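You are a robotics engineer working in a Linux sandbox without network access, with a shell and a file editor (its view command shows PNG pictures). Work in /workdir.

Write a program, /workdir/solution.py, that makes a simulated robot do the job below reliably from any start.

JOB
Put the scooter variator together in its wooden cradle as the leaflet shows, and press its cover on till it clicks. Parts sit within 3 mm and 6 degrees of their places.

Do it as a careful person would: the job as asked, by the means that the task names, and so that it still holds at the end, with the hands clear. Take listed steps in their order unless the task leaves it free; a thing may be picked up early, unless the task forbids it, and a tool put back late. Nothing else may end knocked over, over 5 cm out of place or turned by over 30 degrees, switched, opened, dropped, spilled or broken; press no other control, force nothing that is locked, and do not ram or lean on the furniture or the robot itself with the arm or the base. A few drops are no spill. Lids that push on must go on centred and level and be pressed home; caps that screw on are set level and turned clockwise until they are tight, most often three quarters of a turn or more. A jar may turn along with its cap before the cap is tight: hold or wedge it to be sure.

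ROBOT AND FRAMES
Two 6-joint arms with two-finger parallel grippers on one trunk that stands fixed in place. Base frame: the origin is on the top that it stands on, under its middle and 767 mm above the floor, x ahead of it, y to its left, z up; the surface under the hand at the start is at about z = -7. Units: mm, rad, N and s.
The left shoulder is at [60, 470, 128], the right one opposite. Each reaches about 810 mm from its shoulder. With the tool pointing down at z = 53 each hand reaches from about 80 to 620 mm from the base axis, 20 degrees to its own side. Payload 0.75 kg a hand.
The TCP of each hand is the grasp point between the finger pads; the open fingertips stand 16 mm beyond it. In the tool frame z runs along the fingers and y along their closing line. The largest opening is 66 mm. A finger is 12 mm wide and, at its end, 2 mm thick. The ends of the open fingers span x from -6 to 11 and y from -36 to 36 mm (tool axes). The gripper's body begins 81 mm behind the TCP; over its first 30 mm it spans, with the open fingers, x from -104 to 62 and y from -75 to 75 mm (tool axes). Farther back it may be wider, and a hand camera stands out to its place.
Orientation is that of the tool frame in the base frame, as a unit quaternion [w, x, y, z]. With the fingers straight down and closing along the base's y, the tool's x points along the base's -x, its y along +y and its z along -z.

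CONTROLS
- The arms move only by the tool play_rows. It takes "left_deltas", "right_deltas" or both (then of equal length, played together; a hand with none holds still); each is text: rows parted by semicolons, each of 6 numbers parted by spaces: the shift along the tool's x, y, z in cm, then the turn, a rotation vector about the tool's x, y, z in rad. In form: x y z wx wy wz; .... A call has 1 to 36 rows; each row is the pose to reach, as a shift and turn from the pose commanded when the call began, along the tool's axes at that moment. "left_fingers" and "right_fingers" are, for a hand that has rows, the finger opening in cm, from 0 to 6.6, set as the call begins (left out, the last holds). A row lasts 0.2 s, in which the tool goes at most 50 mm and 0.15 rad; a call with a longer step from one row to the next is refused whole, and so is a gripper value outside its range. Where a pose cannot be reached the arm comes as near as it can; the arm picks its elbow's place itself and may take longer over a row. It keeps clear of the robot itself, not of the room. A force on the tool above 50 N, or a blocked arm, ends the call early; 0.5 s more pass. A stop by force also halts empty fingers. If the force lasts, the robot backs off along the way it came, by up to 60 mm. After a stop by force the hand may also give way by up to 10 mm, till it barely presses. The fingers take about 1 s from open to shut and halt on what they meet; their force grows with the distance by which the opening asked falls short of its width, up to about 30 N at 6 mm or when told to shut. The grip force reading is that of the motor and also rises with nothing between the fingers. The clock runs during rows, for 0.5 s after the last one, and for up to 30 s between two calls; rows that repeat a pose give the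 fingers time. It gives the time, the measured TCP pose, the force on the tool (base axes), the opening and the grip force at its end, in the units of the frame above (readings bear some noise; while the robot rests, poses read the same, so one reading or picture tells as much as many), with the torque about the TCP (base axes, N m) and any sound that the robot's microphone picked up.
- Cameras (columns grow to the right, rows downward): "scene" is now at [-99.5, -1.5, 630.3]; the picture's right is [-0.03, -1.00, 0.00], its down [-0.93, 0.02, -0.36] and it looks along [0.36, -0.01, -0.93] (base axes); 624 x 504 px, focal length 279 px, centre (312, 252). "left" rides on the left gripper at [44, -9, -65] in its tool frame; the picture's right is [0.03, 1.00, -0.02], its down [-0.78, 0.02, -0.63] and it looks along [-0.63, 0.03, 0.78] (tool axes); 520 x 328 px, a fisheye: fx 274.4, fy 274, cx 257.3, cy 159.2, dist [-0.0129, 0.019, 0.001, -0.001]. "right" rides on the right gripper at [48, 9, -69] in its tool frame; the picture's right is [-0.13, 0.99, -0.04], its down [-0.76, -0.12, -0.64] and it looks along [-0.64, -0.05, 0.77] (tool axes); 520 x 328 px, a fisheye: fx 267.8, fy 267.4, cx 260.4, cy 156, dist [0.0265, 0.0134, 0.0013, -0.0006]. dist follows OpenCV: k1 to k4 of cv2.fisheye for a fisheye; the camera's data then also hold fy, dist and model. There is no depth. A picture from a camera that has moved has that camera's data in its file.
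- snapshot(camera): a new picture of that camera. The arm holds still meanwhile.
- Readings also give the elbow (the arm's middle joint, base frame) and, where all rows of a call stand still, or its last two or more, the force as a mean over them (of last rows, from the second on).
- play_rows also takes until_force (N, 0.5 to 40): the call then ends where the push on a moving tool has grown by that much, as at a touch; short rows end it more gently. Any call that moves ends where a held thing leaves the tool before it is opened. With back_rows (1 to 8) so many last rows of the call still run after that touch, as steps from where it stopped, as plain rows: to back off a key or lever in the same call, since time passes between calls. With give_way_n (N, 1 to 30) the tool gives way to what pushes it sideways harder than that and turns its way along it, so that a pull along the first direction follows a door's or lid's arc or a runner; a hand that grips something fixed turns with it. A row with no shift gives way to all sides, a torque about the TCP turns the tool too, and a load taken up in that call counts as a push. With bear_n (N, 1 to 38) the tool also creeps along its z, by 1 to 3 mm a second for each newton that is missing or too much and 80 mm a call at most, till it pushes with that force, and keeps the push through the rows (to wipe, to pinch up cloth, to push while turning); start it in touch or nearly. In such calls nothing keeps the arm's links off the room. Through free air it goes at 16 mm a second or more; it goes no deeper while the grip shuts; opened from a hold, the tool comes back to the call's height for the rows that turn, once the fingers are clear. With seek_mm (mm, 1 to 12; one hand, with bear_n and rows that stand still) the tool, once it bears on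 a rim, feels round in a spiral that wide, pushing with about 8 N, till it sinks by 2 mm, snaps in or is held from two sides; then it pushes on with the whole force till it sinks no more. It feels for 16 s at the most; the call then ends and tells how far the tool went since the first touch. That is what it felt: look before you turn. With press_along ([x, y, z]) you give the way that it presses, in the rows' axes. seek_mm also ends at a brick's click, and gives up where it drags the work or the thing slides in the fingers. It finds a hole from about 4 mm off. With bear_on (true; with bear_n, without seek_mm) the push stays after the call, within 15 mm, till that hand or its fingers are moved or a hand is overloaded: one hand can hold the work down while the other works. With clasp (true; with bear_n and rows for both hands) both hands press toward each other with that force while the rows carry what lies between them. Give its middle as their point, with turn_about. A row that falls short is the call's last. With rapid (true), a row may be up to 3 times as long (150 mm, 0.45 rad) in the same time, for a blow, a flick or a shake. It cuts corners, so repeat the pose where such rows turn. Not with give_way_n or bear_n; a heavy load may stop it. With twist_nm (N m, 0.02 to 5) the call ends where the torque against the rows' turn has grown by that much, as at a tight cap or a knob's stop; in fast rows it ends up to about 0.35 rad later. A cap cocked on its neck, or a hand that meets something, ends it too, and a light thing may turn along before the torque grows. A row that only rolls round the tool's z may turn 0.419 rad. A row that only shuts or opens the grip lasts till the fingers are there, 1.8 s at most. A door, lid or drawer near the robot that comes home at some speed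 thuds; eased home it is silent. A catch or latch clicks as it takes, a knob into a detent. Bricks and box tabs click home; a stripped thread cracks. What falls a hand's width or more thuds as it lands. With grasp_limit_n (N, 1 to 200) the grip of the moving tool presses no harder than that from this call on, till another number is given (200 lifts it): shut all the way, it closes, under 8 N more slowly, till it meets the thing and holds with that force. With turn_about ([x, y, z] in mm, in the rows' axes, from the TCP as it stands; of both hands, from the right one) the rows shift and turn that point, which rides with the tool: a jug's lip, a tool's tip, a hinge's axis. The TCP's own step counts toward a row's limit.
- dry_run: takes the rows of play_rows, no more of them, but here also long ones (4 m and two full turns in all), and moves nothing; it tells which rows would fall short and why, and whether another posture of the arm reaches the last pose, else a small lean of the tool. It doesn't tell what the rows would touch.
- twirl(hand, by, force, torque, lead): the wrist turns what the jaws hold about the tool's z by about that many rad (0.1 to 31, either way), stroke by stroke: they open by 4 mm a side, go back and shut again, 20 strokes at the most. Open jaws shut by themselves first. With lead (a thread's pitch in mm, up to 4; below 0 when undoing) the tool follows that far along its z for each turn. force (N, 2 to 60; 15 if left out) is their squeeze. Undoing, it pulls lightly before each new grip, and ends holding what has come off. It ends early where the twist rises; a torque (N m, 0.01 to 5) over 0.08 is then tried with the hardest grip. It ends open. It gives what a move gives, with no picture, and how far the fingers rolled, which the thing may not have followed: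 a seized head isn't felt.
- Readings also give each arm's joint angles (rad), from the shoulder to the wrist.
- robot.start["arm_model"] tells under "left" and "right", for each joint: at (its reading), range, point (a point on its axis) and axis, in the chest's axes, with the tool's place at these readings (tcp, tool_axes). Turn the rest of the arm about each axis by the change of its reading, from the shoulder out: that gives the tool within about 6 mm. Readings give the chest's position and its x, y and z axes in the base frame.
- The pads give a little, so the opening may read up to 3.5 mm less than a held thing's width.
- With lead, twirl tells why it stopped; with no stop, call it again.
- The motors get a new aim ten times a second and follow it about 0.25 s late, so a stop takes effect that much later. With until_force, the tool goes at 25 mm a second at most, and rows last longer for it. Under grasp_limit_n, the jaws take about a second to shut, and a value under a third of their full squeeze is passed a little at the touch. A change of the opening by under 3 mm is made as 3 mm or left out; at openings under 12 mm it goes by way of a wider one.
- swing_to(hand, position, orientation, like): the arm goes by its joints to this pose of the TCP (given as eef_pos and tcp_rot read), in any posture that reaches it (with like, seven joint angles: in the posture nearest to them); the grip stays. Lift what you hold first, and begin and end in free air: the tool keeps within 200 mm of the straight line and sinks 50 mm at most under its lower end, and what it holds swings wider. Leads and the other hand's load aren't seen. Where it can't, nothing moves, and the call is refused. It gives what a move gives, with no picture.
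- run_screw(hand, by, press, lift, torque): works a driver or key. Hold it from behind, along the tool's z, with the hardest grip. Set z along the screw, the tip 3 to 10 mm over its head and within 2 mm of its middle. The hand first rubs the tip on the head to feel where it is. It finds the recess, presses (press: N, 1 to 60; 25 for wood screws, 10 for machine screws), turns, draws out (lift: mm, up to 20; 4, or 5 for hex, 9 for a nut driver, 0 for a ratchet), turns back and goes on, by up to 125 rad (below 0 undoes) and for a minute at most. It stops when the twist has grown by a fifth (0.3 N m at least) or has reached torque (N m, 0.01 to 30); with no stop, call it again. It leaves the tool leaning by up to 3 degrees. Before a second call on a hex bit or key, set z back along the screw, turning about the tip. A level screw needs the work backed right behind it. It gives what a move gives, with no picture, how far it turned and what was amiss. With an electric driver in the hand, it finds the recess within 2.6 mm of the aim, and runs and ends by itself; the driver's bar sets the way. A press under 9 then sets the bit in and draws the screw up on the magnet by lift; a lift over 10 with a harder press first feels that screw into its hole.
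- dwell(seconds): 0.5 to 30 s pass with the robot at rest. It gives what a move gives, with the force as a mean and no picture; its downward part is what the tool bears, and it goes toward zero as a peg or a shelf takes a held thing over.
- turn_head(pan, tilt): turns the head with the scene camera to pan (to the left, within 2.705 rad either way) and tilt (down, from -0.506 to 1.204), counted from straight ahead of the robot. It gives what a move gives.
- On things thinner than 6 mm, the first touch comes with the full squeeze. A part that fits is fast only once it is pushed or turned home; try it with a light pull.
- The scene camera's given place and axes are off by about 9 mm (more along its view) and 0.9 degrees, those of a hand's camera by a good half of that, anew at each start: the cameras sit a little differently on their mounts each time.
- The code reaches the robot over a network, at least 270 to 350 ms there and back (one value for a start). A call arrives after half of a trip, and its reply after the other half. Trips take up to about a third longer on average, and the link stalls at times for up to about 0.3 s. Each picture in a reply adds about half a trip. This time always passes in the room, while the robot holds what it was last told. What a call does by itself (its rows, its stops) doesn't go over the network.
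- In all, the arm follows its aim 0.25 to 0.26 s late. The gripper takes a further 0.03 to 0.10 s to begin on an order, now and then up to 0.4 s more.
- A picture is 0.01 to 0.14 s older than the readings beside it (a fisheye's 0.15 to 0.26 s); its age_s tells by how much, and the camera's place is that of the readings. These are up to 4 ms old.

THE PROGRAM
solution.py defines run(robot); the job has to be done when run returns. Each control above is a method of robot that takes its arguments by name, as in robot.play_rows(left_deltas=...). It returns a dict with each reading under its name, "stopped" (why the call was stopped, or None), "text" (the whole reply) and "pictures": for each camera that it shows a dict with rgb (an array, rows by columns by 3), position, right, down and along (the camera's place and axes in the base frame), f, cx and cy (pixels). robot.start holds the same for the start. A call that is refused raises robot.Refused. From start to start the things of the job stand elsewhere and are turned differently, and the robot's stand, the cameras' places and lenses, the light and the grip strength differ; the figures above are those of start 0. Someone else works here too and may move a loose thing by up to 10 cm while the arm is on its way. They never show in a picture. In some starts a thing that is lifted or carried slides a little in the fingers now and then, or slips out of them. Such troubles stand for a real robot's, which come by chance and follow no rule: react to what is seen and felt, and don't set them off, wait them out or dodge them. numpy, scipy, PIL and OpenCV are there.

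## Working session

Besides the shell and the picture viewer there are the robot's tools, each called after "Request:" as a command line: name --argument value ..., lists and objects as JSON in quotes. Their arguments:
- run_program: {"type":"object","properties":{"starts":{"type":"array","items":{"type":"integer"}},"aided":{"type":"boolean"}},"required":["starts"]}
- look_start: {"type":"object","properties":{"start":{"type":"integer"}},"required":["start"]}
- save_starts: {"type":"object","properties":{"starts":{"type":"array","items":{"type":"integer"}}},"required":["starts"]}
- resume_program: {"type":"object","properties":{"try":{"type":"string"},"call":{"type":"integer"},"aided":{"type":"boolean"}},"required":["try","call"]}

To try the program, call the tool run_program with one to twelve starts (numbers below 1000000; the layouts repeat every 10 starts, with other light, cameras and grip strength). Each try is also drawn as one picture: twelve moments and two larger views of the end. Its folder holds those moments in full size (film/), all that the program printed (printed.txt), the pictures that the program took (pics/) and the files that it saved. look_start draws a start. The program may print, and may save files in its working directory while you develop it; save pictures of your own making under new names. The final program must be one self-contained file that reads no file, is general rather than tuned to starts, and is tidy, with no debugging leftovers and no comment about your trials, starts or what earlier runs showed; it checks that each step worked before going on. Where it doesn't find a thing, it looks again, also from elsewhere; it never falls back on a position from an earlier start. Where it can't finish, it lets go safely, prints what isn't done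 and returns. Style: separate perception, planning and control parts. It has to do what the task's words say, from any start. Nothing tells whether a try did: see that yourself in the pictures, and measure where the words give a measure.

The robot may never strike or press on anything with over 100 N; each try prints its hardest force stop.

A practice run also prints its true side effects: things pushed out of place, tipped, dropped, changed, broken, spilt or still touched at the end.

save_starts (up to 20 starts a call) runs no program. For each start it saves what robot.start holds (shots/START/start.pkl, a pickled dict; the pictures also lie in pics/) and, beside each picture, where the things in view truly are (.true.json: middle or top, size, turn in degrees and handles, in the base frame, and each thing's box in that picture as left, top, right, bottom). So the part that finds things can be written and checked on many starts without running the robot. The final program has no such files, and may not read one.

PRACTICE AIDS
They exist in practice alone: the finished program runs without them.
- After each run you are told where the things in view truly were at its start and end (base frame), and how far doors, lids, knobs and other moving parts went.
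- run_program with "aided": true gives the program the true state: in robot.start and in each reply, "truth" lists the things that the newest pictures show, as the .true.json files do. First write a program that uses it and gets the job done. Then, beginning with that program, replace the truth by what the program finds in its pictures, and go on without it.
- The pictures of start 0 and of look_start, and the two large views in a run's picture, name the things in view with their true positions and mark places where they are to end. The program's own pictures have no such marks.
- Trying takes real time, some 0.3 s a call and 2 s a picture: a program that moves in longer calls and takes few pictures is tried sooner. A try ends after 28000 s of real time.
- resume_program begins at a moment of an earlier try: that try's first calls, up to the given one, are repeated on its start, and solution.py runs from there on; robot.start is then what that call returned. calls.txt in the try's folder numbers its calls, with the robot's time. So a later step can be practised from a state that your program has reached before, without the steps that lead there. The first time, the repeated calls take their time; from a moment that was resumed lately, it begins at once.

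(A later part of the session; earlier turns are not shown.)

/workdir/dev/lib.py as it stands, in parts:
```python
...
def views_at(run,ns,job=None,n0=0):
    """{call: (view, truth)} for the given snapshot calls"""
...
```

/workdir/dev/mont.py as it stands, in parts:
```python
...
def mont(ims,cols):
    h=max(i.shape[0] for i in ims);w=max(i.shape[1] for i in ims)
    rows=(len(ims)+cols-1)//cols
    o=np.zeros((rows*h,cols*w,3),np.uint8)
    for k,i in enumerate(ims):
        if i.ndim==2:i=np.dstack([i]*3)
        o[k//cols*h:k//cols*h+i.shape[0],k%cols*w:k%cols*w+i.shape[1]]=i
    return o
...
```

View /workdir/runs/037_start97/film.png

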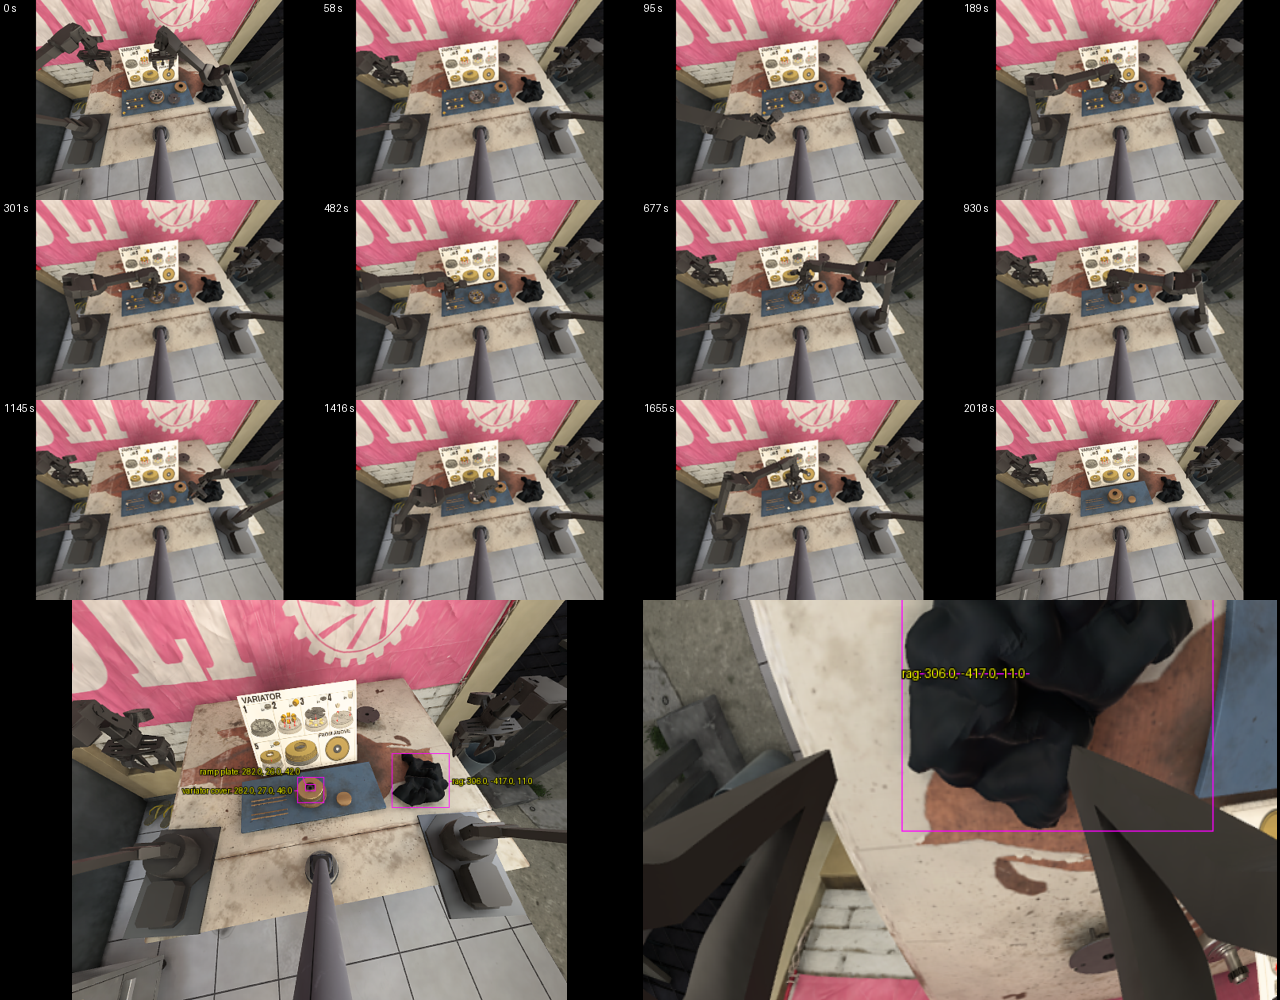

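```bash
cd /workdir && awk -F'[][ ]' '$2>=330 && $2<=430' runs/037_start97/log.txt | cut -c1-170
```

```text
[330 703]       creep [-0.17  0.09 17.  ] sink 2.8 [0.8, 0.9, 2.0]
[331 704]       creep [-0.23  1.54 14.19] sink 2.6 [0.5, 1.5, 2.5]
[332 705]       creep [-0.87  1.39 10.92] sink 2.4 [0.7, 2.1, 1.5]
[333 706]       creep [-0.97  1.28  7.91] sink 1.9 [-1.1, -0.7, 1.0]
[334 707]       creep [-0.37  0.95  6.97] sink 1.6 [0.8, 0.5, 2.4]
[335 708]       creep [0.56 1.03 4.42] sink 2.5 [0.8, 0.6, 1.9]
[336 709]       creep [0.59 0.12 1.57] sink 2.5 [0.1, 0.7, 2.4]
[337 710]       creep [ 0.15 -0.03 -0.44] sink 1.7 [0.2, 3.5, 3.6]
[337 710]   down left -0.4 r 0.16 a -12.2 z -0.43 yaw -119.5 tilt 0.4
[346 725]   track [-0.36  0.09 -0.17  0.01 -0.02 -0.01] 0.82
[346 725]     seen r 0.86 a -6.1 z 0.09 yaw 0.7 tilt 0.4 0.81/1096 True
[346 725]   review 7 truth (r1.4 a98 z6 y-149 t0) pyaw -83.0
[346 725] CHECKPOINT
[346 725] CHECKPOINT
[353 748]   examined [118.51 284.06  -3.03] [-0.   -0.03  1.  ] 0.76
[353 748] insert slide piece [118.51 284.06  -3.03] left yaw -227 pitch 8 room 0.40 -> yaw 7 pitch 8 room 0.66 w 14.9/23.9
[355 752]   hover [-0.18 -0.62  0.02 -0.01 -0.07  2.23] 0.79
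[357 755]       creep [ 0.38  0.25 14.49] sink 3.5 [0.8, 0.5, 3.5]
[358 756]       creep [-0.53  0.06 10.03] sink 4.1 [0.6, 0.6, 2.7]
[359 757]       creep [-0.29 -0.02  6.79] sink 3.5 [0.5, 0.4, 4.0]
[360 758]       creep [ 0.14 -0.24  3.71] sink 3.6 [0.7, -0.7, 2.8]
[361 759]       creep [-0.13 -0.26 -0.21] sink 3.4 [1.3, 0.9, 4.0]
[362 760]   grip -1.1 [ 0.24  0.1   0.51  0.09  0.04 -0.08]
[365 767]   held [ 0.34 -0.16  0.19] [ 1.76  1.95 -0.32] 0.74 pulley [ 0.37 -0.16] 0.07 0.86
[367 770]       creep [ 0.94 -0.76 25.08] sink 2.5 [-0.4, 2.0, 1.0]
[368 771]       creep [ 1.5  -0.55 21.73] sink 3.2 [0.7, -0.7, 2.9]
[369 772]       creep [ 0.2  -0.61 18.64] sink 3.2 [0.2, -0.6, 2.7]
[370 773]       creep [ 0.17 -0.51 15.6 ] sink 3.0 [0.1, -1.2, 2.4]
[371 774]       creep [ 0.12  0.67 12.98] sink 2.6 [0.2, -1.8, 2.1]
[372 775]       creep [-0.35  0.83 10.79] sink 2.6 [0.2, -1.8, 2.8]
[373 776]       creep [-0.25  0.64  7.25] sink 2.8 [-1.5, 1.9, 1.7]
[374 777]       creep [0.31 0.68 5.78] sink 2.1 [-0.7, 0.0, 3.0]
[375 778]       creep [0.41 0.58 2.3 ] sink 2.8 [0.3, 1.2, 3.2]
[376 779]       creep [-0.05 -0.23 -0.29] sink 2.2 [1.6, -2.1, 2.4]
[376 779]   down left -0.3 r 37.18 a 120.4 z 3.16 yaw -239.8 tilt 0.4
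[385 795]   track [-0.16 -0.38  0.7  -0.   -0.03  0.08] 0.77
[385 795]     seen r 37.05 a 119.7 z 3.31 yaw -239.5 tilt 1.0 0.70/307 True
[385 795]   review 8 truth (r37.2 a-122 z4 y-119 t0) pyaw -82.0
[385 795] CHECKPOINT
[391 807]   examined [-57.51 210.73   8.55] [ 0.01 -0.    1.  ] 0.69
[391 807] insert slide piece [-57.51 210.73   8.55] left yaw -173 pitch -8 room 0.72 -> yaw -53 pitch -7 room 0.61 w 14.9/23.9
[393 816]   hover [ 0.36  0.11  0.09  0.   -0.    0.14] 0.84
[395 819]       creep [-0.61 -0.41 14.08] sink 3.5 [-0.8, -0.2, 3.7]
[396 820]       creep [-1.26 -0.09 11.57] sink 3.3 [0.1, -1.1, 2.3]
[397 821]       creep [-0.18 -0.12  7.46] sink 3.9 [0.9, -1.0, 3.3]
[398 822]       creep [0.44 0.   5.  ] sink 3.6 [0.3, -0.3, 2.4]
[399 823]       creep [-0.66  0.85  0.47] sink 4.2 [-0.2, -0.5, 3.7]
[400 824]   grip -1.4 [ 0.37 -0.83 -0.57  0.01 -0.31  0.68]
[403 831]   held [0.07 0.03 0.2 ] [0.35 0.86 0.28] 0.72 pulley [0.35 0.05] -0.36 0.77
[405 834]       creep [-2.49  0.07 18.05] sink 2.5 [2.6, -4.7, -0.4]
[406 834]       creep [-1.6  -0.05 17.86] sink 3.2 [0.0, -1.4, -1.2]
[407 836]       creep [-0.01 -0.01 18.18] sink 3.2 [0.8, -3.2, 0.7]
[408 836]       creep [ 1.9  -0.01 18.34] sink 3.2 [1.3, -2.4, 1.8]
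[409 838]       creep [ 1.02 -0.36 14.57] sink 3.2 [1.1, -3.8, 2.2]
[410 838]       creep [-0.07 -0.17 10.27] sink 3.2 [1.9, -3.9, 1.7]
[411 840]       creep [0.58 0.12 9.81] sink 3.2 [1.3, -3.2, 2.5]
[412 841]       creep [0.44 0.03 8.67] sink 3.2 [0.6, -0.8, 1.8]
[413 842]       creep [-0.49  0.04  5.33] sink 3.2 [1.2, -1.7, 2.7]
[414 843]       creep [0.57 0.36 4.51] sink 3.2 [-0.7, -1.3, 4.3]
[415 844]       creep [0.6  0.04 3.09] sink 2.7 [0.2, -0.8, 5.4]
[416 845]       creep [0.54 0.01 1.67] sink 1.9 [0.1, -0.1, 6.1]
[417 846]       creep [0.7  0.02 1.56] sink 1.1 [-0.6, 0.7, 9.1]
[417 846]   down left 1.6 r 38.15 a -120.0 z 4.87 yaw -120.6 tilt 1.1
[426 860]   track [-0.16 -0.2  -0.01 -0.04  0.04  0.18] 0.79
[426 860]     stray
[426 860]     seen r 35.57 a 123.2 z 10.74 yaw -242.8 tilt 24.3 0.69/328 False
[426 860]     stray
[426 860]     seen r 23.81 a -114.6 z 7.95 yaw -160.4 tilt 88.9 0.59/305 False
[426 860]   review 7 truth (r35.7 a-116 z12 y-119 t25) (r24.0 a8 z8 y168 t90) pyaw -83.0
[426 860] CHECKPOINT
[426 860] insert slide piece [-35.19  -2.47  42.69] right yaw -175 pitch -7 room 0.66 -> yaw -172 pitch -0 room 0.59 w 14.9/23.9
```

```bash
cd /workdir && cat dev/show.py && python dev/show.py 037_start97 '*' 5 300 330 470
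```

```text
import sys,glob,cv2
sys.path.insert(0,'/workdir/dev')
from mont import mont
# show.py RUN [pattern] [cols] [size] [from] [to]
a=sys.argv[1:]+[None]*5
fs=[f for r in sorted(glob.glob('/workdir/runs/%s*'%a[0])) for f in sorted(f for p in (a[1] or '').split(',') for f in glob.glob(r+'/show/*%s*'%p))]
fs=[f for f in fs if int(a[4] or 0)<=int(f.split('/')[-1][:4])<=int(a[5] or 9999)]
s=int(a[3] or 300);ims=[]
for f in fs:
    im=cv2.resize(cv2.imread(f),(s,s),interpolation=cv2.INTER_AREA);cv2.putText(im,f.split('/')[-3][9:],(3,s-5),0,.45,(0,255,255),1);ims.append(im)
cv2.imwrite('/tmp/a.png',mont(ims,int(a[2] or 4)));print(len(fs))
17
```

View /tmp/a.png

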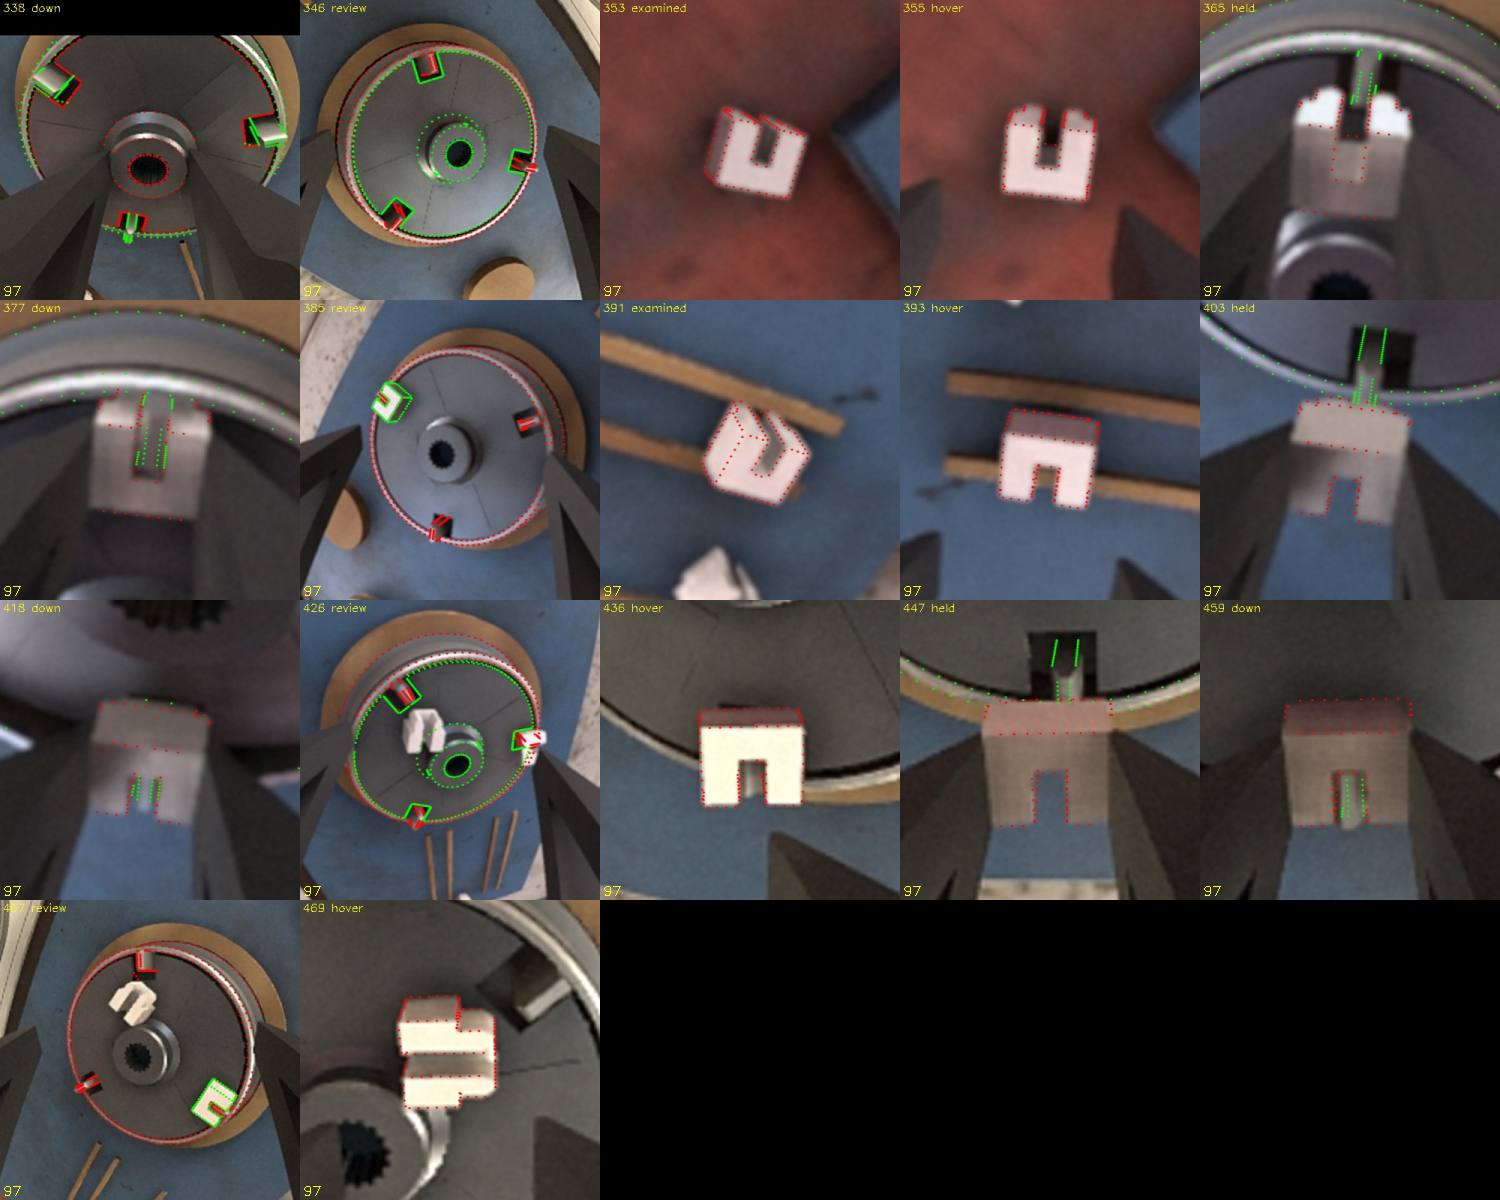

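```bash
cd /workdir && awk -F'[][ ]' '$2>=426 && $2<=1030' runs/037_start97/log.txt | grep -v -e CHECKPOINT | awk '/creep/{b[n++]=$0;next} /down left/{for(i=(n>6?n-6:0);i<n;i++)print b[i]} {n=0;print}' | cut -c1-170 | head -150
```

```text
[426 860]   track [-0.16 -0.2  -0.01 -0.04  0.04  0.18] 0.79
[426 860]     stray
[426 860]     seen r 35.57 a 123.2 z 10.74 yaw -242.8 tilt 24.3 0.69/328 False
[426 860]     stray
[426 860]     seen r 23.81 a -114.6 z 7.95 yaw -160.4 tilt 88.9 0.59/305 False
[426 860]   review 7 truth (r35.7 a-116 z12 y-119 t25) (r24.0 a8 z8 y168 t90) pyaw -83.0
[426 860] insert slide piece [-35.19  -2.47  42.69] right yaw -175 pitch -7 room 0.66 -> yaw -172 pitch -0 room 0.59 w 14.9/23.9
[433 889]   track [ 0.53  0.53 -0.5  -0.08  0.02 -0.04] 0.73
[436 900]   hover [ 0.25 -0.29 -0.35  0.18 -0.59  1.38] 0.86
[444 910]   grip -1.1 [-0.28  0.64 -0.18  0.08  0.1  -0.14]
[447 913]   held [ 0.08 -0.17  0.29] [2.08 0.9  1.07] 0.60 pulley [-0.09  0.16] -0.40 0.80
[453 920]       creep [ 1.19  0.25 14.49] sink 2.8 [1.2, 2.3, 2.7]
[454 922]       creep [ 0.42 -0.4  10.72] sink 3.2 [-1.8, -3.9, 1.8]
[455 923]       creep [ 0.02 -0.76  7.3 ] sink 2.9 [-0.8, -2.2, 1.6]
[456 924]       creep [ 0.71 -0.75  6.1 ] sink 2.4 [0.1, 0.4, 3.2]
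[457 925]       creep [0.17 0.52 1.32] sink 3.1 [1.0, 1.1, 1.9]
[458 926]       creep [0.08 0.27 0.24] sink 1.8 [1.6, 2.5, 3.9]
[458 926]   down left 0.2 r 37.57 a 119.1 z 3.64 yaw -240.2 tilt 0.4
[467 940]   track [ 0.36  0.33 -0.16  0.08 -0.09 -0.79] 0.83
[467 940]     seen r 37.72 a 119.9 z 3.21 yaw -239.1 tilt 0.1 0.72/317 True
[467 940]     stray
[467 940]     seen r 23.94 a -113.4 z 7.50 yaw -160.1 tilt 89.5 0.72/385 False
[467 940]   review 8 truth (r38.3 a-120 z4 y-119 t0) (r24.8 a6 z8 y-132 t90) pyaw -83.0
[467 940] turn slide piece [ 14.25 -18.22  38.9 ] right yaw -183 pitch -0 room 0.55 -> yaw -183 pitch -0 room 0.66 w 14.8/23.8 [ -69.14 -232.11    6.31] [ 1.    0.   -0.0
[469 952]   hover [-0.02  0.08 -0.16 -0.06 -0.    0.  ] 0.78
[477 961]   grip -1.0 [ 0.51 -0.97  1.39  0.2   0.28  0.02]
[495 988]   track [ 0.03 -0.03  0.    0.13 -0.05 -0.04] 0.81
[495 988]     seen r 37.66 a 119.9 z 3.31 yaw -238.6 tilt 0.3 0.69/285 True
[495 988]   review 8 truth (r38.3 a-120 z4 y-119 t0) pyaw -83.0
[501 1002]   examined [ -68.34 -231.79    7.57] [ 1. -0. -0.] 0.65
[501 1002] turn slide piece [ -68.34 -231.79    7.57] right yaw 87 pitch 40 room 0.65 -> yaw -0 pitch -46 room 0.62 w 14.9/23.9 [ -69.14 -232.11    7.25] [ 0.07 -0.    1.
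[503 1008]   hover [-0.03 -0.4   0.3  -1.23  0.    0.  ] 0.74
[510 1016]   grip -1.1 [ 0.46  0.05  1.01 -0.52  0.01 -0.11]
[528 1047]   examined [ -68.95 -231.82    8.47] [ 0.   -0.01  1.  ] 0.77
[528 1047] insert slide piece [ -68.95 -231.82    8.47] right yaw -180 pitch 0 room 0.65 -> yaw -53 pitch 0 room 0.58 w 14.9/23.9
[531 1058]   hover [ 0.39  0.18 -0.19  0.   -0.    0.18] 0.90
[538 1066]   grip -1.1 [-0.4  -0.08 -0.07  0.03 -0.04 -0.21]
[541 1076]   held [-0.5  -0.1   1.65] [0.66 1.66 0.97] 0.73 pulley [0.15 0.29] -0.29 0.86
[549 1084]       creep [0.5  0.27 7.94] sink 2.7 [-0.1, 0.4, 3.4]
[550 1086]       creep [-0.22  0.42  4.2 ] sink 3.0 [2.1, 4.4, 2.9]
[551 1087]       creep [-0.21  0.12  3.33] sink 2.3 [2.0, 1.9, 4.4]
[552 1088]       creep [0.2  0.31 2.44] sink 2.8 [0.3, 1.5, 6.9]
[553 1089]       creep [ 0.23 -0.32  0.86] sink 1.5 [1.6, 3.2, 6.0]
[554 1090]       creep [ 0.38 -0.31  0.5 ] sink 1.1 [1.7, 4.8, 10.0]
[554 1090]   down left 0.5 r 37.28 a -119.1 z 3.89 yaw -120.2 tilt 0.2
[563 1106]   track [ 0.5   0.01  0.16 -0.04 -0.05  0.18] 0.82
[563 1106]     stray
[563 1106]     seen r 37.71 a 147.4 z 9.69 yaw -228.8 tilt 82.1 0.65/400 False
[563 1106]     stray
[563 1106]     seen r 26.87 a -123.0 z 7.48 yaw -124.8 tilt 89.8 0.68/341 False
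[563 1106]   review 7 truth (r37.4 a-93 z10 y-117 t83) (r26.6 a-3 z8 y-61 t90) pyaw -83.0
[563 1106] turn slide piece [-33.22 -15.83  41.13] right yaw -80 pitch 48 room 0.35 -> yaw -240 pitch -30 room 0.64 w 12.6/21.6 [ -69.14 -232.11    7.25] [-0.   -0.07  1.
[565 1121]   hover [-0.75  0.12 -0.05  0.02  1.02 -0.14] 0.69
[573 1131]   grip -1.5 [ 0.14  0.24  0.5   0.46  0.4  -0.64]
[591 1161]   track [-0.01  0.05 -0.07  0.08  0.01 -0.11] 0.80
[591 1161]     stray
[591 1161]     seen r 26.97 a -123.2 z 7.39 yaw -124.0 tilt 89.7 0.74/421 False
[591 1161]   review 7 truth (r26.6 a-3 z8 y-63 t90) pyaw -83.0
[591 1161] turn slide piece [ 12.37 -22.63  38.79] left yaw -57 pitch -32 room 0.25 -> yaw 90 pitch 48 room 0.60 w 14.9/23.9 [ 34.57 197.54   7.25] [ 0.17 -0.    0.98]
[594 1180]   hover [ 0.15 -0.14 -0.83 -0.71  0.01  0.  ] 0.74
[602 1189]   grip -1.4 [-0.17  0.97 -0.12  0.32 -0.1   0.33]
[619 1219]   track [-0.29  0.15  0.63 -0.11 -0.05  0.14] 0.78
[619 1219]   review 7 truth pyaw -83.0
[625 1232]   examined [ 34.15 199.84   8.45] [-0.    0.01  1.  ] 0.75
[625 1232] insert slide piece [ 34.15 199.84   8.45] left yaw -92 pitch 0 room 0.71 -> yaw 7 pitch 0 room 0.69 w 14.9/23.9
[627 1239]   hover [-0.19 -0.63  0.08 -0.    0.    0.48] 0.78
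[635 1248]   grip -1.1 [ 0.56 -0.46 -0.03  0.   -0.04 -0.19]
[638 1254]   held [-0.35  0.04 -0.01] [0.6  2.28 0.39] 0.73 pulley [-0.15 -0.41] -0.36 0.87
[643 1260]       creep [ 1.22 -0.6  16.32] sink 3.2 [-0.5, -2.3, 2.5]
[644 1261]       creep [ 1.15  0.08 13.49] sink 3.2 [-0.2, -0.7, 3.5]
[645 1262]       creep [ 0.78  0.06 10.51] sink 3.2 [0.3, -0.4, 3.8]
[646 1263]       creep [0.21 0.72 7.17] sink 3.2 [1.0, 0.1, 3.5]
[647 1264]       creep [0.56 0.85 4.49] sink 3.0 [0.4, -0.7, 5.3]
[648 1265]       creep [ 0.79  0.94 -0.11] sink 2.9 [-1.5, -1.3, 3.2]
[648 1265]   down left -0.1 r 36.41 a 121.0 z 3.29 yaw -240.5 tilt 0.5
[657 1281]   track [-0.31 -0.61 -0.12  0.04  0.03  0.23] 0.77
[657 1281]     seen r 36.61 a 120.0 z 3.32 yaw -241.0 tilt 0.2 0.69/299 True
[657 1281]   review 8 truth (r37.3 a-119 z4 y-120 t0) pyaw -83.0
[664 1299]   examined [ -69.32 -229.85    8.39] [-0.01 -0.01  1.  ] 0.71
[664 1299] insert slide piece [ -69.32 -229.85    8.39] right yaw 30 pitch 0 room 0.67 -> yaw -53 pitch -0 room 0.58 w 14.9/23.9
[666 1307]   hover [ 0.4   0.08 -0.18 -0.   -0.    0.26] 0.81
[673 1315]   grip -1.1 [-0.25  0.21  0.88 -0.06 -0.07  0.05]
[676 1320]   held [-0.14 -0.05  0.33] [0.46 0.77 1.04] 0.76 pulley [-0.2  0.8] -0.11 0.79
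[683 1328]       creep [-1.34  0.69 13.63] sink 2.1 [1.0, 2.3, 3.1]
[684 1330]       creep [ 0.    0.66 10.4 ] sink 3.2 [0.6, 2.2, 3.0]
[685 1330]       creep [-0.13  0.37  7.58] sink 2.9 [-0.6, 0.4, 3.0]
[686 1332]       creep [-0.12 -0.24  5.18] sink 2.7 [0.0, 1.7, 2.9]
[687 1332]       creep [ 0.09 -0.3   2.27] sink 2.8 [-0.5, 1.4, 4.0]
[688 1334]       creep [ 0.15 -0.24  0.07] sink 2.2 [1.0, 1.2, 3.1]
[688 1334]   down left 0.1 r 36.71 a -119.2 z 3.43 yaw -119.8 tilt 0.4
[697 1349]   track [ 0.49  0.2  -0.44 -0.09 -0.05 -0.29] 0.81
[697 1349]     seen r 37.20 a 119.6 z 3.21 yaw -240.1 tilt 0.8 0.73/347 True
[697 1349]     seen r 37.36 a -119.4 z 3.17 yaw -119.6 tilt 0.8 0.75/346 True
[697 1349]   review 9 truth (r37.8 a0 z4 y1 t0) (r37.2 a-121 z4 y-120 t0) pyaw -83.0
[704 1366]   examined [-20.9  221.86   8.65] [-0.01  0.02  1.  ] 0.73
[704 1366] insert slide piece [-20.9  221.86   8.65] left yaw -18 pitch -0 room 0.64 -> yaw -113 pitch 1 room 0.73 w 14.9/23.9
[706 1372]   hover [-0.15 -0.08  0.06  0.01 -0.02 -1.02] 0.80
[714 1382]   grip -1.1 [-0.62  0.4   1.25  0.02  0.23  0.38]
[717 1388]   held [0.14 0.06 0.28] [-0.23  1.22  0.62] 0.75 pulley [-0.17 -0.66] -0.14 0.86
[725 1396]       creep [ 0.55 -0.47 10.25] sink 3.2 [1.0, -3.1, 1.6]
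[726 1397]       creep [ 0.31 -0.54  8.32] sink 3.2 [0.8, -2.8, 1.6]
[727 1398]       creep [ 0.49 -0.57  6.88] sink 3.2 [0.8, -1.0, 2.2]
[728 1399]       creep [ 0.51 -0.48  4.63] sink 3.2 [-0.4, -2.7, 6.0]
[729 1400]       creep [ 0.59 -0.67  3.88] sink 2.8 [0.4, -1.2, 6.2]
[730 1402]       creep [ 0.73 -0.38  2.55] sink 2.3 [-0.5, 0.5, 7.1]
[730 1402]   down left 2.6 r 35.92 a -0.9 z 5.97 yaw -0.6 tilt 1.2
[739 1416]   track [-1.12 -0.73  0.43  0.    0.08 -0.19] 0.74
[739 1416]     seen r 37.88 a 0.4 z 3.21 yaw -0.2 tilt 0.5 0.81/376 True
[739 1416]     stray
[739 1416]     seen r 37.05 a 99.9 z 9.05 yaw -94.8 tilt 88.1 0.58/267 False
[739 1416]     stray
[739 1416]     seen r 35.94 a -116.9 z 10.86 yaw -122.9 tilt 27.0 0.74/388 False
[739 1416]   review 8 truth (r36.9 a4 z12 y1 t25) (r38.1 a120 z4 y120 t0) (r36.9 a-140 z10 y-125 t90) pyaw -83.0
[739 1416] turn slide piece [-34.41  14.2   40.87] left yaw -268 pitch 48 room 0.21 -> yaw -150 pitch -40 room 0.80 w 12.6/21.6 [-83.96  69.14   7.25] [0.   0.07 1.  ]
[741 1436]   hover [ 0.5   0.13  0.59 -0.02 -1.24  0.04] 0.73
[750 1446]   grip -1.5 [-1.57 -0.05 -0.21 -0.19  0.13  0.37]
[768 1479]   track [-0.02  0.66  0.08 -0.04  0.03  0.68] 0.67
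[768 1479]     seen r 37.73 a -1.2 z 3.15 yaw -2.3 tilt 0.3 0.79/321 True
[768 1479]     stray
[768 1479]     seen r 35.80 a -117.4 z 10.37 yaw -123.2 tilt 23.9 0.66/335 False
[768 1479]   review 8 truth (r36.2 a2 z12 y1 t24) (r38.1 a120 z4 y118 t0) pyaw -83.0
[768 1479] insert slide piece [ 19.28 -28.46  42.47] left yaw -56 pitch -7 room 0.63 -> yaw -173 pitch 0 room 0.70 w 14.9/23.9
[770 1489]   hover [ 0.19  0.26  0.07  0.09 -0.27  0.65] 0.60
[777 1498]   grip -1.1 [ 1.68 -0.6   1.17 -0.2   0.06 -0.08]
[780 1504]   held [0.05 0.07 0.35] [-0.66 -1.09  0.8 ] 0.55 pulley [-0.22  0.19] 0.28 0.71
[787 1512]       creep [-0.03 -0.32 13.8 ] sink 3.2 [0.0, -0.5, 2.5]
[788 1513]       creep [ 0.09 -0.23 11.69] sink 3.2 [-0.4, -0.5, 3.3]
[789 1514]       creep [0.16 0.53 7.51] sink 3.2 [0.2, -0.8, 3.3]
[790 1515]       creep [0.3  0.47 5.5 ] sink 2.8 [0.0, -0.1, 3.6]
[791 1516]       creep [0.19 0.45 3.74] sink 3.1 [0.1, 1.1, 6.0]
[792 1517]       creep [0.59 0.4  2.43] sink 3.0 [0.3, 0.5, 8.6]
[792 1517]   down left 2.4 r 36.96 a 120.7 z 5.75 yaw -239.8 tilt 0.7
[801 1532]   track [-0.44 -0.36  0.07 -0.1   0.08  0.49] 0.79
[801 1532]     seen r 36.80 a -0.1 z 3.33 yaw -1.5 tilt 0.8 0.85/425 True
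[801 1532]     stray
[801 1532]     seen r 24.20 a 118.2 z 7.62 yaw -234.6 tilt 87.7 0.62/296 False
[801 1532]   review 8 truth (r24.1 a-123 z8 y174 t90) (r37.7 a120 z4 y118 t0) pyaw -82.0
[801 1532] turn slide piece [-24.35   1.45  39.6 ] left yaw -167 pitch -32 room 0.54 -> yaw -270 pitch 50 room 0.60 w 14.9/23.9 [ 34.57 177.79   7.25] [0.17 0.   0.98]
[803 1548]   hover [-0.08 -0.1  -0.13 -0.35 -0.01  0.01] 0.77
[811 1557]   grip -1.4 [-0.32 -0.97  0.12 -0.03  0.3   0.18]
[830 1592]   track [ 0.56  0.09 -0.1  -0.11  0.05  0.15] 0.78
[830 1592]     seen r 37.60 a -0.2 z 3.36 yaw -1.2 tilt 0.2 0.80/378 True
[830 1592]   review 8 truth (r39.0 a119 z4 y118 t0) pyaw -82.0
[836 1605]   examined [ 33.9  178.78   8.59] [-0. -0.  1.] 0.77
[836 1605] insert slide piece [ 33.9  178.78   8.59] left yaw -90 pitch 0 room 0.72 -> yaw 8 pitch -0 room 0.69 w 14.9/23.9
[838 1611]   hover [-0.08 -0.4   0.05 -0.   -0.    0.92] 0.78
[846 1620]   grip -1.1 [ 0.4  -0.59  1.75  0.09  0.09  0.24]
[849 1626]   held [-0.17  0.02 -0.06] [0.72 0.75 0.62] 0.78 pulley [-0.12 -0.02] -0.13 0.88
[855 1633]       creep [-0.36 -0.11 12.03] sink 2.5 [1.0, -1.1, 2.4]
[856 1634]       creep [ 0.24 -0.22  8.86] sink 2.5 [0.4, -0.9, 2.4]
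```

```bash
cd /workdir && awk -F'[][ ]' '$2>=300 && $2<=460' runs/037_start93/log.txt | grep -v -e CHECKPOINT | awk '/creep/{b[n++]=$0;next} /down left/{for(i=(n>6?n-6:0);i<n;i++)print b[i]} {n=0;print}' | cut -c1-170 | head -70; python dev/show.py 037_start93 '*' 5 300 370 460; cat dev/lib.py
```

```text
[300 518]       creep [-0.09  0.02  0.06] sink 1.1 [-0.9, -2.3, 2.0]
[300 518]   down left 0.1 r 0.09 a 170.0 z 0.06 yaw -119.8 tilt 0.1
[309 533]   track [ 0.03 -0.02  0.19  0.04 -0.02  0.23] 0.76
[309 533]     seen r 0.59 a -173.9 z 0.00 yaw -0.2 tilt 0.9 0.78/1097 True
[309 533]   review 7 truth (r1.0 a-35 z6 y-30 t0) pyaw -85.0
[316 551]   examined [-70.45 281.08  -3.45] [-0.02 -0.01  1.  ] 0.65
[316 551] insert slide piece [-70.45 281.08  -3.45] left yaw -168 pitch -8 room 0.60 -> yaw 65 pitch -9 room 0.67 w 15.4/19.4
[318 556]   hover [ 0.74  0.18 -0.27 -0.01 -0.    0.37] 0.80
[325 565]   grip -1.1 [ 0.15  0.4  -0.28  0.18 -0.2  -0.22]
[328 574]   held [-0.24  0.13  0.43] [-0.54 -0.67 -0.04] 0.72 pulley [-0.41 -0.22] -0.17 0.73
[335 582]       creep [ 0.1  -0.21  9.42] sink 3.2 [2.0, -4.1, 2.5]
[336 584]       creep [ 0.26 -0.17  7.62] sink 3.2 [1.6, -3.0, 3.1]
[337 584]       creep [ 0.38 -0.12  5.8 ] sink 3.2 [0.5, -2.3, 3.2]
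[338 586]       creep [0.58 0.1  2.82] sink 3.2 [0.6, -1.8, 2.6]
[339 587]       creep [0.15 0.11 1.51] sink 1.7 [0.7, -1.6, 2.2]
[340 588]       creep [-0.01 -0.09  0.17] sink 1.1 [0.9, -2.5, 2.8]
[340 588]   down left 0.2 r 36.88 a 0.3 z 3.56 yaw -0.4 tilt 0.8
[349 603]   track [ 0.18  0.01 -0.24 -0.1   0.09 -0.36] 0.80
[349 603]     seen r 36.63 a 0.4 z 3.40 yaw -0.5 tilt 0.3 0.80/409 True
[349 603]   review 8 truth (r38.5 a121 z4 y120 t0) pyaw -86.0
[355 622]   examined [127.38 281.81  -4.96] [-1.    0.    0.01] 0.65
[355 622] turn slide piece [127.38 281.81  -4.96] left yaw -263 pitch 40 room 0.69 -> yaw -150 pitch -46 room 0.78 w 15.4/24.4 [-86.17  67.02   7.27] [-0.07  0.    1.  ]
[357 630]   hover [ 0.14  0.48  0.11 -0.57  0.    0.  ] 0.80
[365 641]   grip -1.1 [-0.06  0.62 -0.11  0.03 -0.21  0.05]
[384 679]   examined [-85.64  65.9    7.52] [0. 0. 1.] 0.75
[384 679] insert slide piece [-85.64  65.9    7.52] left yaw -150 pitch -0 room 0.83 -> yaw -176 pitch 0 room 0.71 w 15.4/24.4
[386 685]   hover [ 0.19  0.23 -0.17  0.    0.    0.51] 0.86
[393 694]   grip -1.1 [-0.52 -0.92  1.43  0.27 -0.09 -0.28]
[396 698]   held [-6.56 -0.2   0.32] [ -0.4  -31.95   0.04] 0.52 pulley [-0.06 -0.7 ] -0.09 0.70
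[403 709]       creep [0.16 0.09 9.32] sink 2.3 [0.7, -1.7, 2.9]
[404 710]       creep [-0.06  0.22  7.95] sink 2.2 [0.3, -2.2, 2.3]
[405 711]       creep [-0.29  0.02  4.85] sink 2.9 [0.1, -1.7, 3.4]
[406 712]       creep [-0.43  0.34  2.87] sink 2.5 [-0.5, -1.4, 3.9]
[407 713]       creep [-0.27  0.33  2.44] sink 2.6 [-0.8, 1.1, 6.2]
[408 714]       creep [-0.21  0.29  2.02] sink 1.5 [-0.1, -1.6, 8.0]
[408 714]   down left 2.0 r 37.15 a 120.6 z 5.35 yaw -240.2 tilt 0.3
[417 731]   track [-0.34 -0.23 -0.41  0.16  0.03  0.16] 0.79
[417 731]     seen r 36.86 a -0.3 z 3.40 yaw 0.2 tilt 0.3 0.85/463 True
[417 731]     stray
[417 731]     seen r 31.82 a 119.8 z 9.14 yaw -241.9 tilt 0.4 0.71/392 False
[417 731]   review 8 truth (r38.9 a120 z4 y121 t0) (r34.1 a-119 z10 y-122 t0) pyaw -86.0
[417 731] insert slide piece [-32.18  -0.07  40.8 ] left yaw -178 pitch 0 room 0.71 -> yaw -176 pitch -0 room 0.71 w 15.4/24.4
[419 752]   hover [-0.01  0.06 -0.13  0.    0.   -0.68] 0.84
[427 762]   grip -1.1 [-0.27 -0.47  1.17 -0.08  0.16 -0.13]
[430 765]   held [ 0.03  0.04 -0.03] [-0.31  2.76 -0.78] 0.45 pulley [-0.26  0.96] -0.87 0.74
[437 774]       creep [ 0.49  0.71 11.51] sink 3.1 [0.8, -2.2, 3.2]
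[438 775]       creep [0.09 0.67 8.57] sink 2.7 [0.3, -1.6, 3.6]
[439 776]       creep [0.02 0.75 7.42] sink 2.4 [0.7, -1.5, 3.5]
[440 777]       creep [-0.07  0.51  3.59] sink 3.2 [1.1, -1.7, 3.6]
[441 778]       creep [-0.01  0.29  1.07] sink 2.4 [1.4, -2.1, 2.7]
[442 779]       creep [0.01 0.19 0.12] sink 1.1 [-0.3, 0.4, 3.4]
[442 779]   down left 0.1 r 37.33 a 117.6 z 3.50 yaw -240.7 tilt 0.9
[451 795]   track [ 0.41  0.72 -0.11  0.08 -0.11 -1.23] 0.83
[451 795]     seen r 37.14 a -0.5 z 3.50 yaw -0.5 tilt 0.7 0.87/453 True
[451 795]     seen r 37.53 a 119.5 z 3.22 yaw -240.4 tilt 0.8 0.72/325 True
[451 795]   review 9 truth (r38.5 a119 z4 y120 t0) (r39.1 a-120 z4 y-120 t0) pyaw -87.0
[457 811]   examined [-128.75  263.45   -5.3 ] [-1.   -0.01  0.  ] 0.56
[457 811] turn slide piece [-128.75  263.45   -5.3 ] left yaw -95 pitch 8 room 0.59 -> yaw 30 pitch 7 room 0.81 w 15.2/24.2 [-86.17  67.02   6.23] [-1.  0.  0.]
[459 817]   hover [ 0.01  0.27 -0.23 -0.03 -0.    0.  ] 0.73
12
import glob,pickle,time,sys,json,os
sys.path.insert(0,'/workdir/dev')
for _f in sorted(glob.glob('/workdir/src/*.py')): exec(compile(open(_f).read(),_f,'exec'))
np.set_printoptions(precision=2,suppress=True,linewidth=190)
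cv2.setNumThreads(1)
from mont import *
def truth_of(s):
    T={}
    for f in glob.glob(f'/workdir/shots/{s}/pics/*.true.json'):
        d=json.load(open(f));d=d if isinstance(d,list) else d.get('things',d)
        for t in d:T[(t['name'],tuple(t.get('centre',t.get('top',()))))]=t
    return list(T.values())
def calls(run):
    f=open(run+'/log.pkl','rb');L=[]
    try:
        while 1:L.append(pickle.load(f))
    except Exception: return L
RUNS=['007_start20','011_start21','011_start23','011_start24','011_start26','011_start28']
def survey(r,cal=True):
    V,st=pickle.load(open(f'/workdir/runs/{r}/survey.pkl','rb'))
    rigs={h:Rig(st,h) for h in HANDS}
    bench=Bench(find_board([View(st['pictures']['scene'])],5),[g.chain.shoulder for g in rigs.values()])
    if cal:
        e,bench.table=pickle.load(open(f'/workdir/runs/{r}/cal.pkl','rb'))
        for h in HANDS: vars(rigs[h]).update(e[h])
    return [View(p,rigs[h],j,o) for h,p,j,o in V],bench,rigs,st
RUNS+=['012_start%d'%s for s in (31,32,33,34,35,36,38,39,50,53,60)]
def named(st,n): return [t for t in st['truth'] if n in t['name']]
def par(f,items):
    import multiprocessing as mp
    with mp.get_context('fork').Pool(2) as p: return p.map(f,items,1)

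def save_cal(path,rigs,bench): pickle.dump(({h:{k:vars(rigs[h])[k] for k in ('errors','mount','base')} for h in HANDS},bench.table),open(path,'wb'))
def LOG(*a): pass
def align(things,st):
    """rigid transform own frame -> truth frame from the things"""
    A=[];B=[]
    for t in things:
        c=t.to_base((0,0,{PULLEY:-9.5,COVER:14.35,PLATE:5.75}.get(t.shape,0)));TT=np.array([x['centre'] for x in named(st,t.shape.name)])
        if len(TT) and length(c-TT).min()<9: A.append(c);B.append(TT[length(c-TT).argmin()])
    A=np.array(A);B=np.array(B);R=Rotation.align_vectors(B-B.mean(0),A-A.mean(0))[0].as_matrix()
    T=pose_of(R,B.mean(0)-R@A.mean(0));return T,apply(T,A)-B
_h=open('/workdir/dev/hooks.py').read();exec(_h[_h.index('K6='):_h.index('def SHOW')]+_h[_h.index('def REL'):_h.index('def TRUTH')]+_h[_h.index('def DESCRIBE'):_h.index('def CHECKPOINT')])
def SHOW(*a): pass
class _Bot:
    def __init__(s,st): s.start=st
def job_at(run,n=None):
    """Job rebuilt from the last checkpoint at or before call n"""
    ns=sorted(int(f[:-4]) for f in os.listdir(f'/workdir/runs/{run}/ck'));k=max([k for k in ns if n is None or k<=n] or ns[:1])
    d=pickle.load(open(f'/workdir/runs/{run}/ck/{k}.pkl','rb'));job=Job(_Bot(d['start']))
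    job.bench=Bench.__new__(Bench);vars(job.bench).update({k:_dec(v) for k,v in d['bench'].items()});job.arm=job.arms[d['hand']];vars(job.bench).setdefault('stands',[]);vars(job.bench).setdefault('phantoms',[])
    for h,(a,g) in d['arms'].items(): vars(job.arms[h]).update({k:_dec(v) for k,v in a.items()});vars(job.arms[h].rig).update(g)
    return job
def replay(run,job=None):
    """{call: (name,args,reply,{hand:joints},view)}"""
    L=calls('/workdir/runs/'+run);job=job or job_at(run);out={};n0=len(open(f'/workdir/runs/{run}/calls.txt').readlines())-len(L)+1
    arms={h:Arm(job.robot,h) for h in HANDS}
    for i,(name,k,r) in enumerate(L):
        v=None
        if isinstance(r,str): continue
        if name=='snapshot':
            h=k['camera']
            if h in HANDS: v=View(r['pictures'][h],job.arms[h].rig,arms[h].joints,arms[h].opening)
        else:
            for a in arms.values(): a.read(r)
        out[n0+i]=(name,k,r,{h:a.joints for h,a in arms.items()},v)
    return out
def survey2(run):
    """survey views, bench without loose parts, and true things (own frame) of a full run"""
    job=job_at(run,0);n=min(int(f[:-4]) for f in os.listdir(f'/workdir/runs/{run}/ck'))
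    f=open(f'/workdir/runs/{run}/log.pkl','rb');arms={h:Arm(job.robot,h) for h in HANDS};views=[];T={}
    for i in range(n+1):
        name,k,r=pickle.load(f)
        if isinstance(r,str): continue
        for t in r.get('truth') or []:
            if 'centre' in t: T[(t['name'],tuple(np.round(np.array(t['centre'])/4)))]=t
        if name=='snapshot':
            h=k['camera']
            if h in HANDS: views.append(View(r['pictures'][h],job.arms[h].rig,arms[h].joints,arms[h].opening))
        else:
            for a in arms.values(): a.read(r)
    b=job.bench;st={'truth':list(T.values())};A=inverse(align(b.parts,st)[0]);found=b.loose;b.loose=[]
    b.fixtures=Bench(b.board,[a.chain.shoulder for a in arms.values()]).fixtures
    return views,b,[(t['name'],apply(A,t['centre'])) for t in st['truth']],found
FULL=lambda *p:[d.split('/')[-1] for q in p for d in sorted(glob.glob('/workdir/runs/%s*'%q))]
def stream(run):
    f=open(f'/workdir/runs/{run}/log.pkl','rb');i=0
    while 1:
        try: x=pickle.load(f)
        except Exception: return
        yield (i,*x);i+=1
def views_at(run,ns,job=None,n0=0):
    """{call: (view, truth)} for the given snapshot calls"""
    job=job or job_at(run);arms={h:Arm(job.robot,h) for h in HANDS};out={};last=None
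    for i,name,k,r in stream(run):
        if i+n0>max(ns): break
        if isinstance(r,str): continue
        if name!='snapshot': last=r
        elif i+n0 in ns and (h:=k['camera']) in HANDS:
            arms[h].read(last);out[i+n0]=(View(r['pictures'][h],job.arms[h].rig,arms[h].joints,arms[h].opening),r.get('truth'))
    return out
def stray_case(c):
    run,n,name,S,V,parts=c;job=job_at(run,n-1);b=job.bench
    (b.pulley,),b.fitted,b.loose=[[Thing(_SH[a],p,s) for a,p,s in l] for l in parts]
    return job,b,_SH[name],S,[View(p,job.arms[h].rig,j,o) for p,h,j,o in V]
```

View /tmp/a.png

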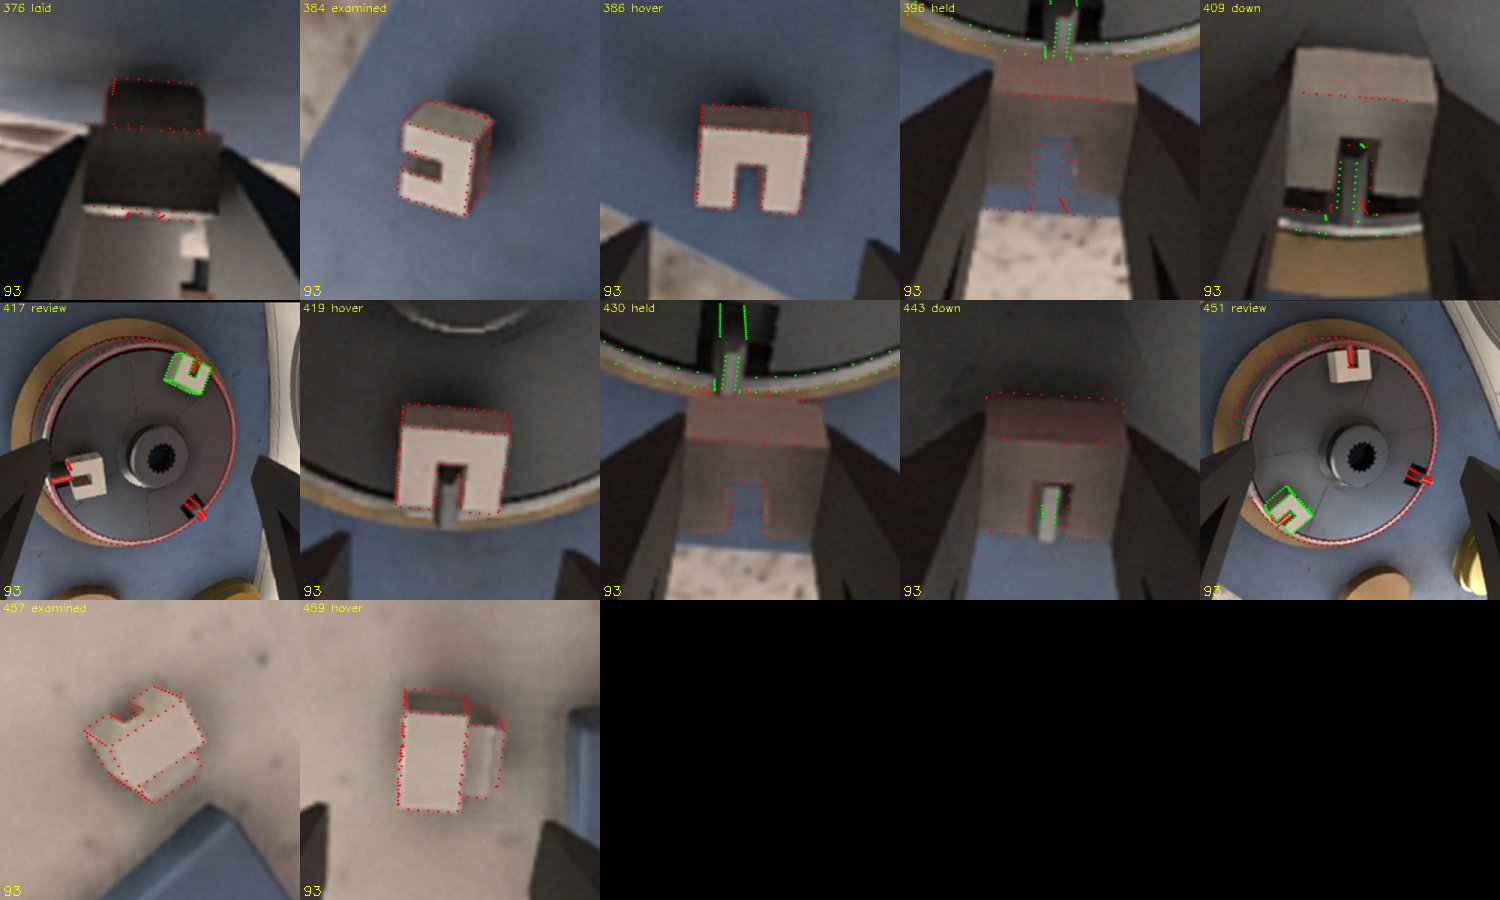

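```bash
cd /workdir && cat > /tmp/t1.py <<'E'
from lib import *
V=views_at('037_start97',[403,418,541,555,717,731,780,793])
ims=[]
for n,(v,t) in V.items():
    im=v.rgb[...,::-1].copy()[40:328,110:420];im=cv2.resize(im,None,fx=1.2,fy=1.2);cv2.putText(im,str(n),(3,15),0,.5,(0,255,255),1);ims.append(im)
    print(n,[(x['name'][:5],x['centre'],x.get('tilt')) for x in t if 'ramp' in x['name'] or 'pulley' in x['name']])
cv2.imwrite('/tmp/a.png',mont(ims,4))
E
dev/py /tmp/t1.py
```

```text
403 [('ramp ', [280.0, 22.0, 42.0], 0), ('varia', [279.0, 21.0, 26.0], 0)]
418 [('ramp ', [282.0, 19.0, 50.0], 20), ('varia', [279.0, 21.0, 26.0], 0)]
541 [('ramp ', [279.0, 23.0, 42.0], 0), ('varia', [279.0, 22.0, 26.0], 0)]
555 [('ramp ', [282.0, 20.0, 50.0], 20), ('varia', [279.0, 22.0, 26.0], 0)]
717 [('ramp ', [280.0, 22.0, 42.0], 0), ('varia', [279.0, 22.0, 26.0], 0)]
731 [('ramp ', [281.0, 25.0, 49.0], 19), ('varia', [279.0, 22.0, 26.0], 0)]
780 [('ramp ', [279.0, 23.0, 42.0], 0), ('varia', [279.0, 22.0, 26.0], 0)]
793 [('ramp ', [277.0, 22.0, 48.0], 15), ('varia', [279.0, 21.0, 26.0], 0)]
```

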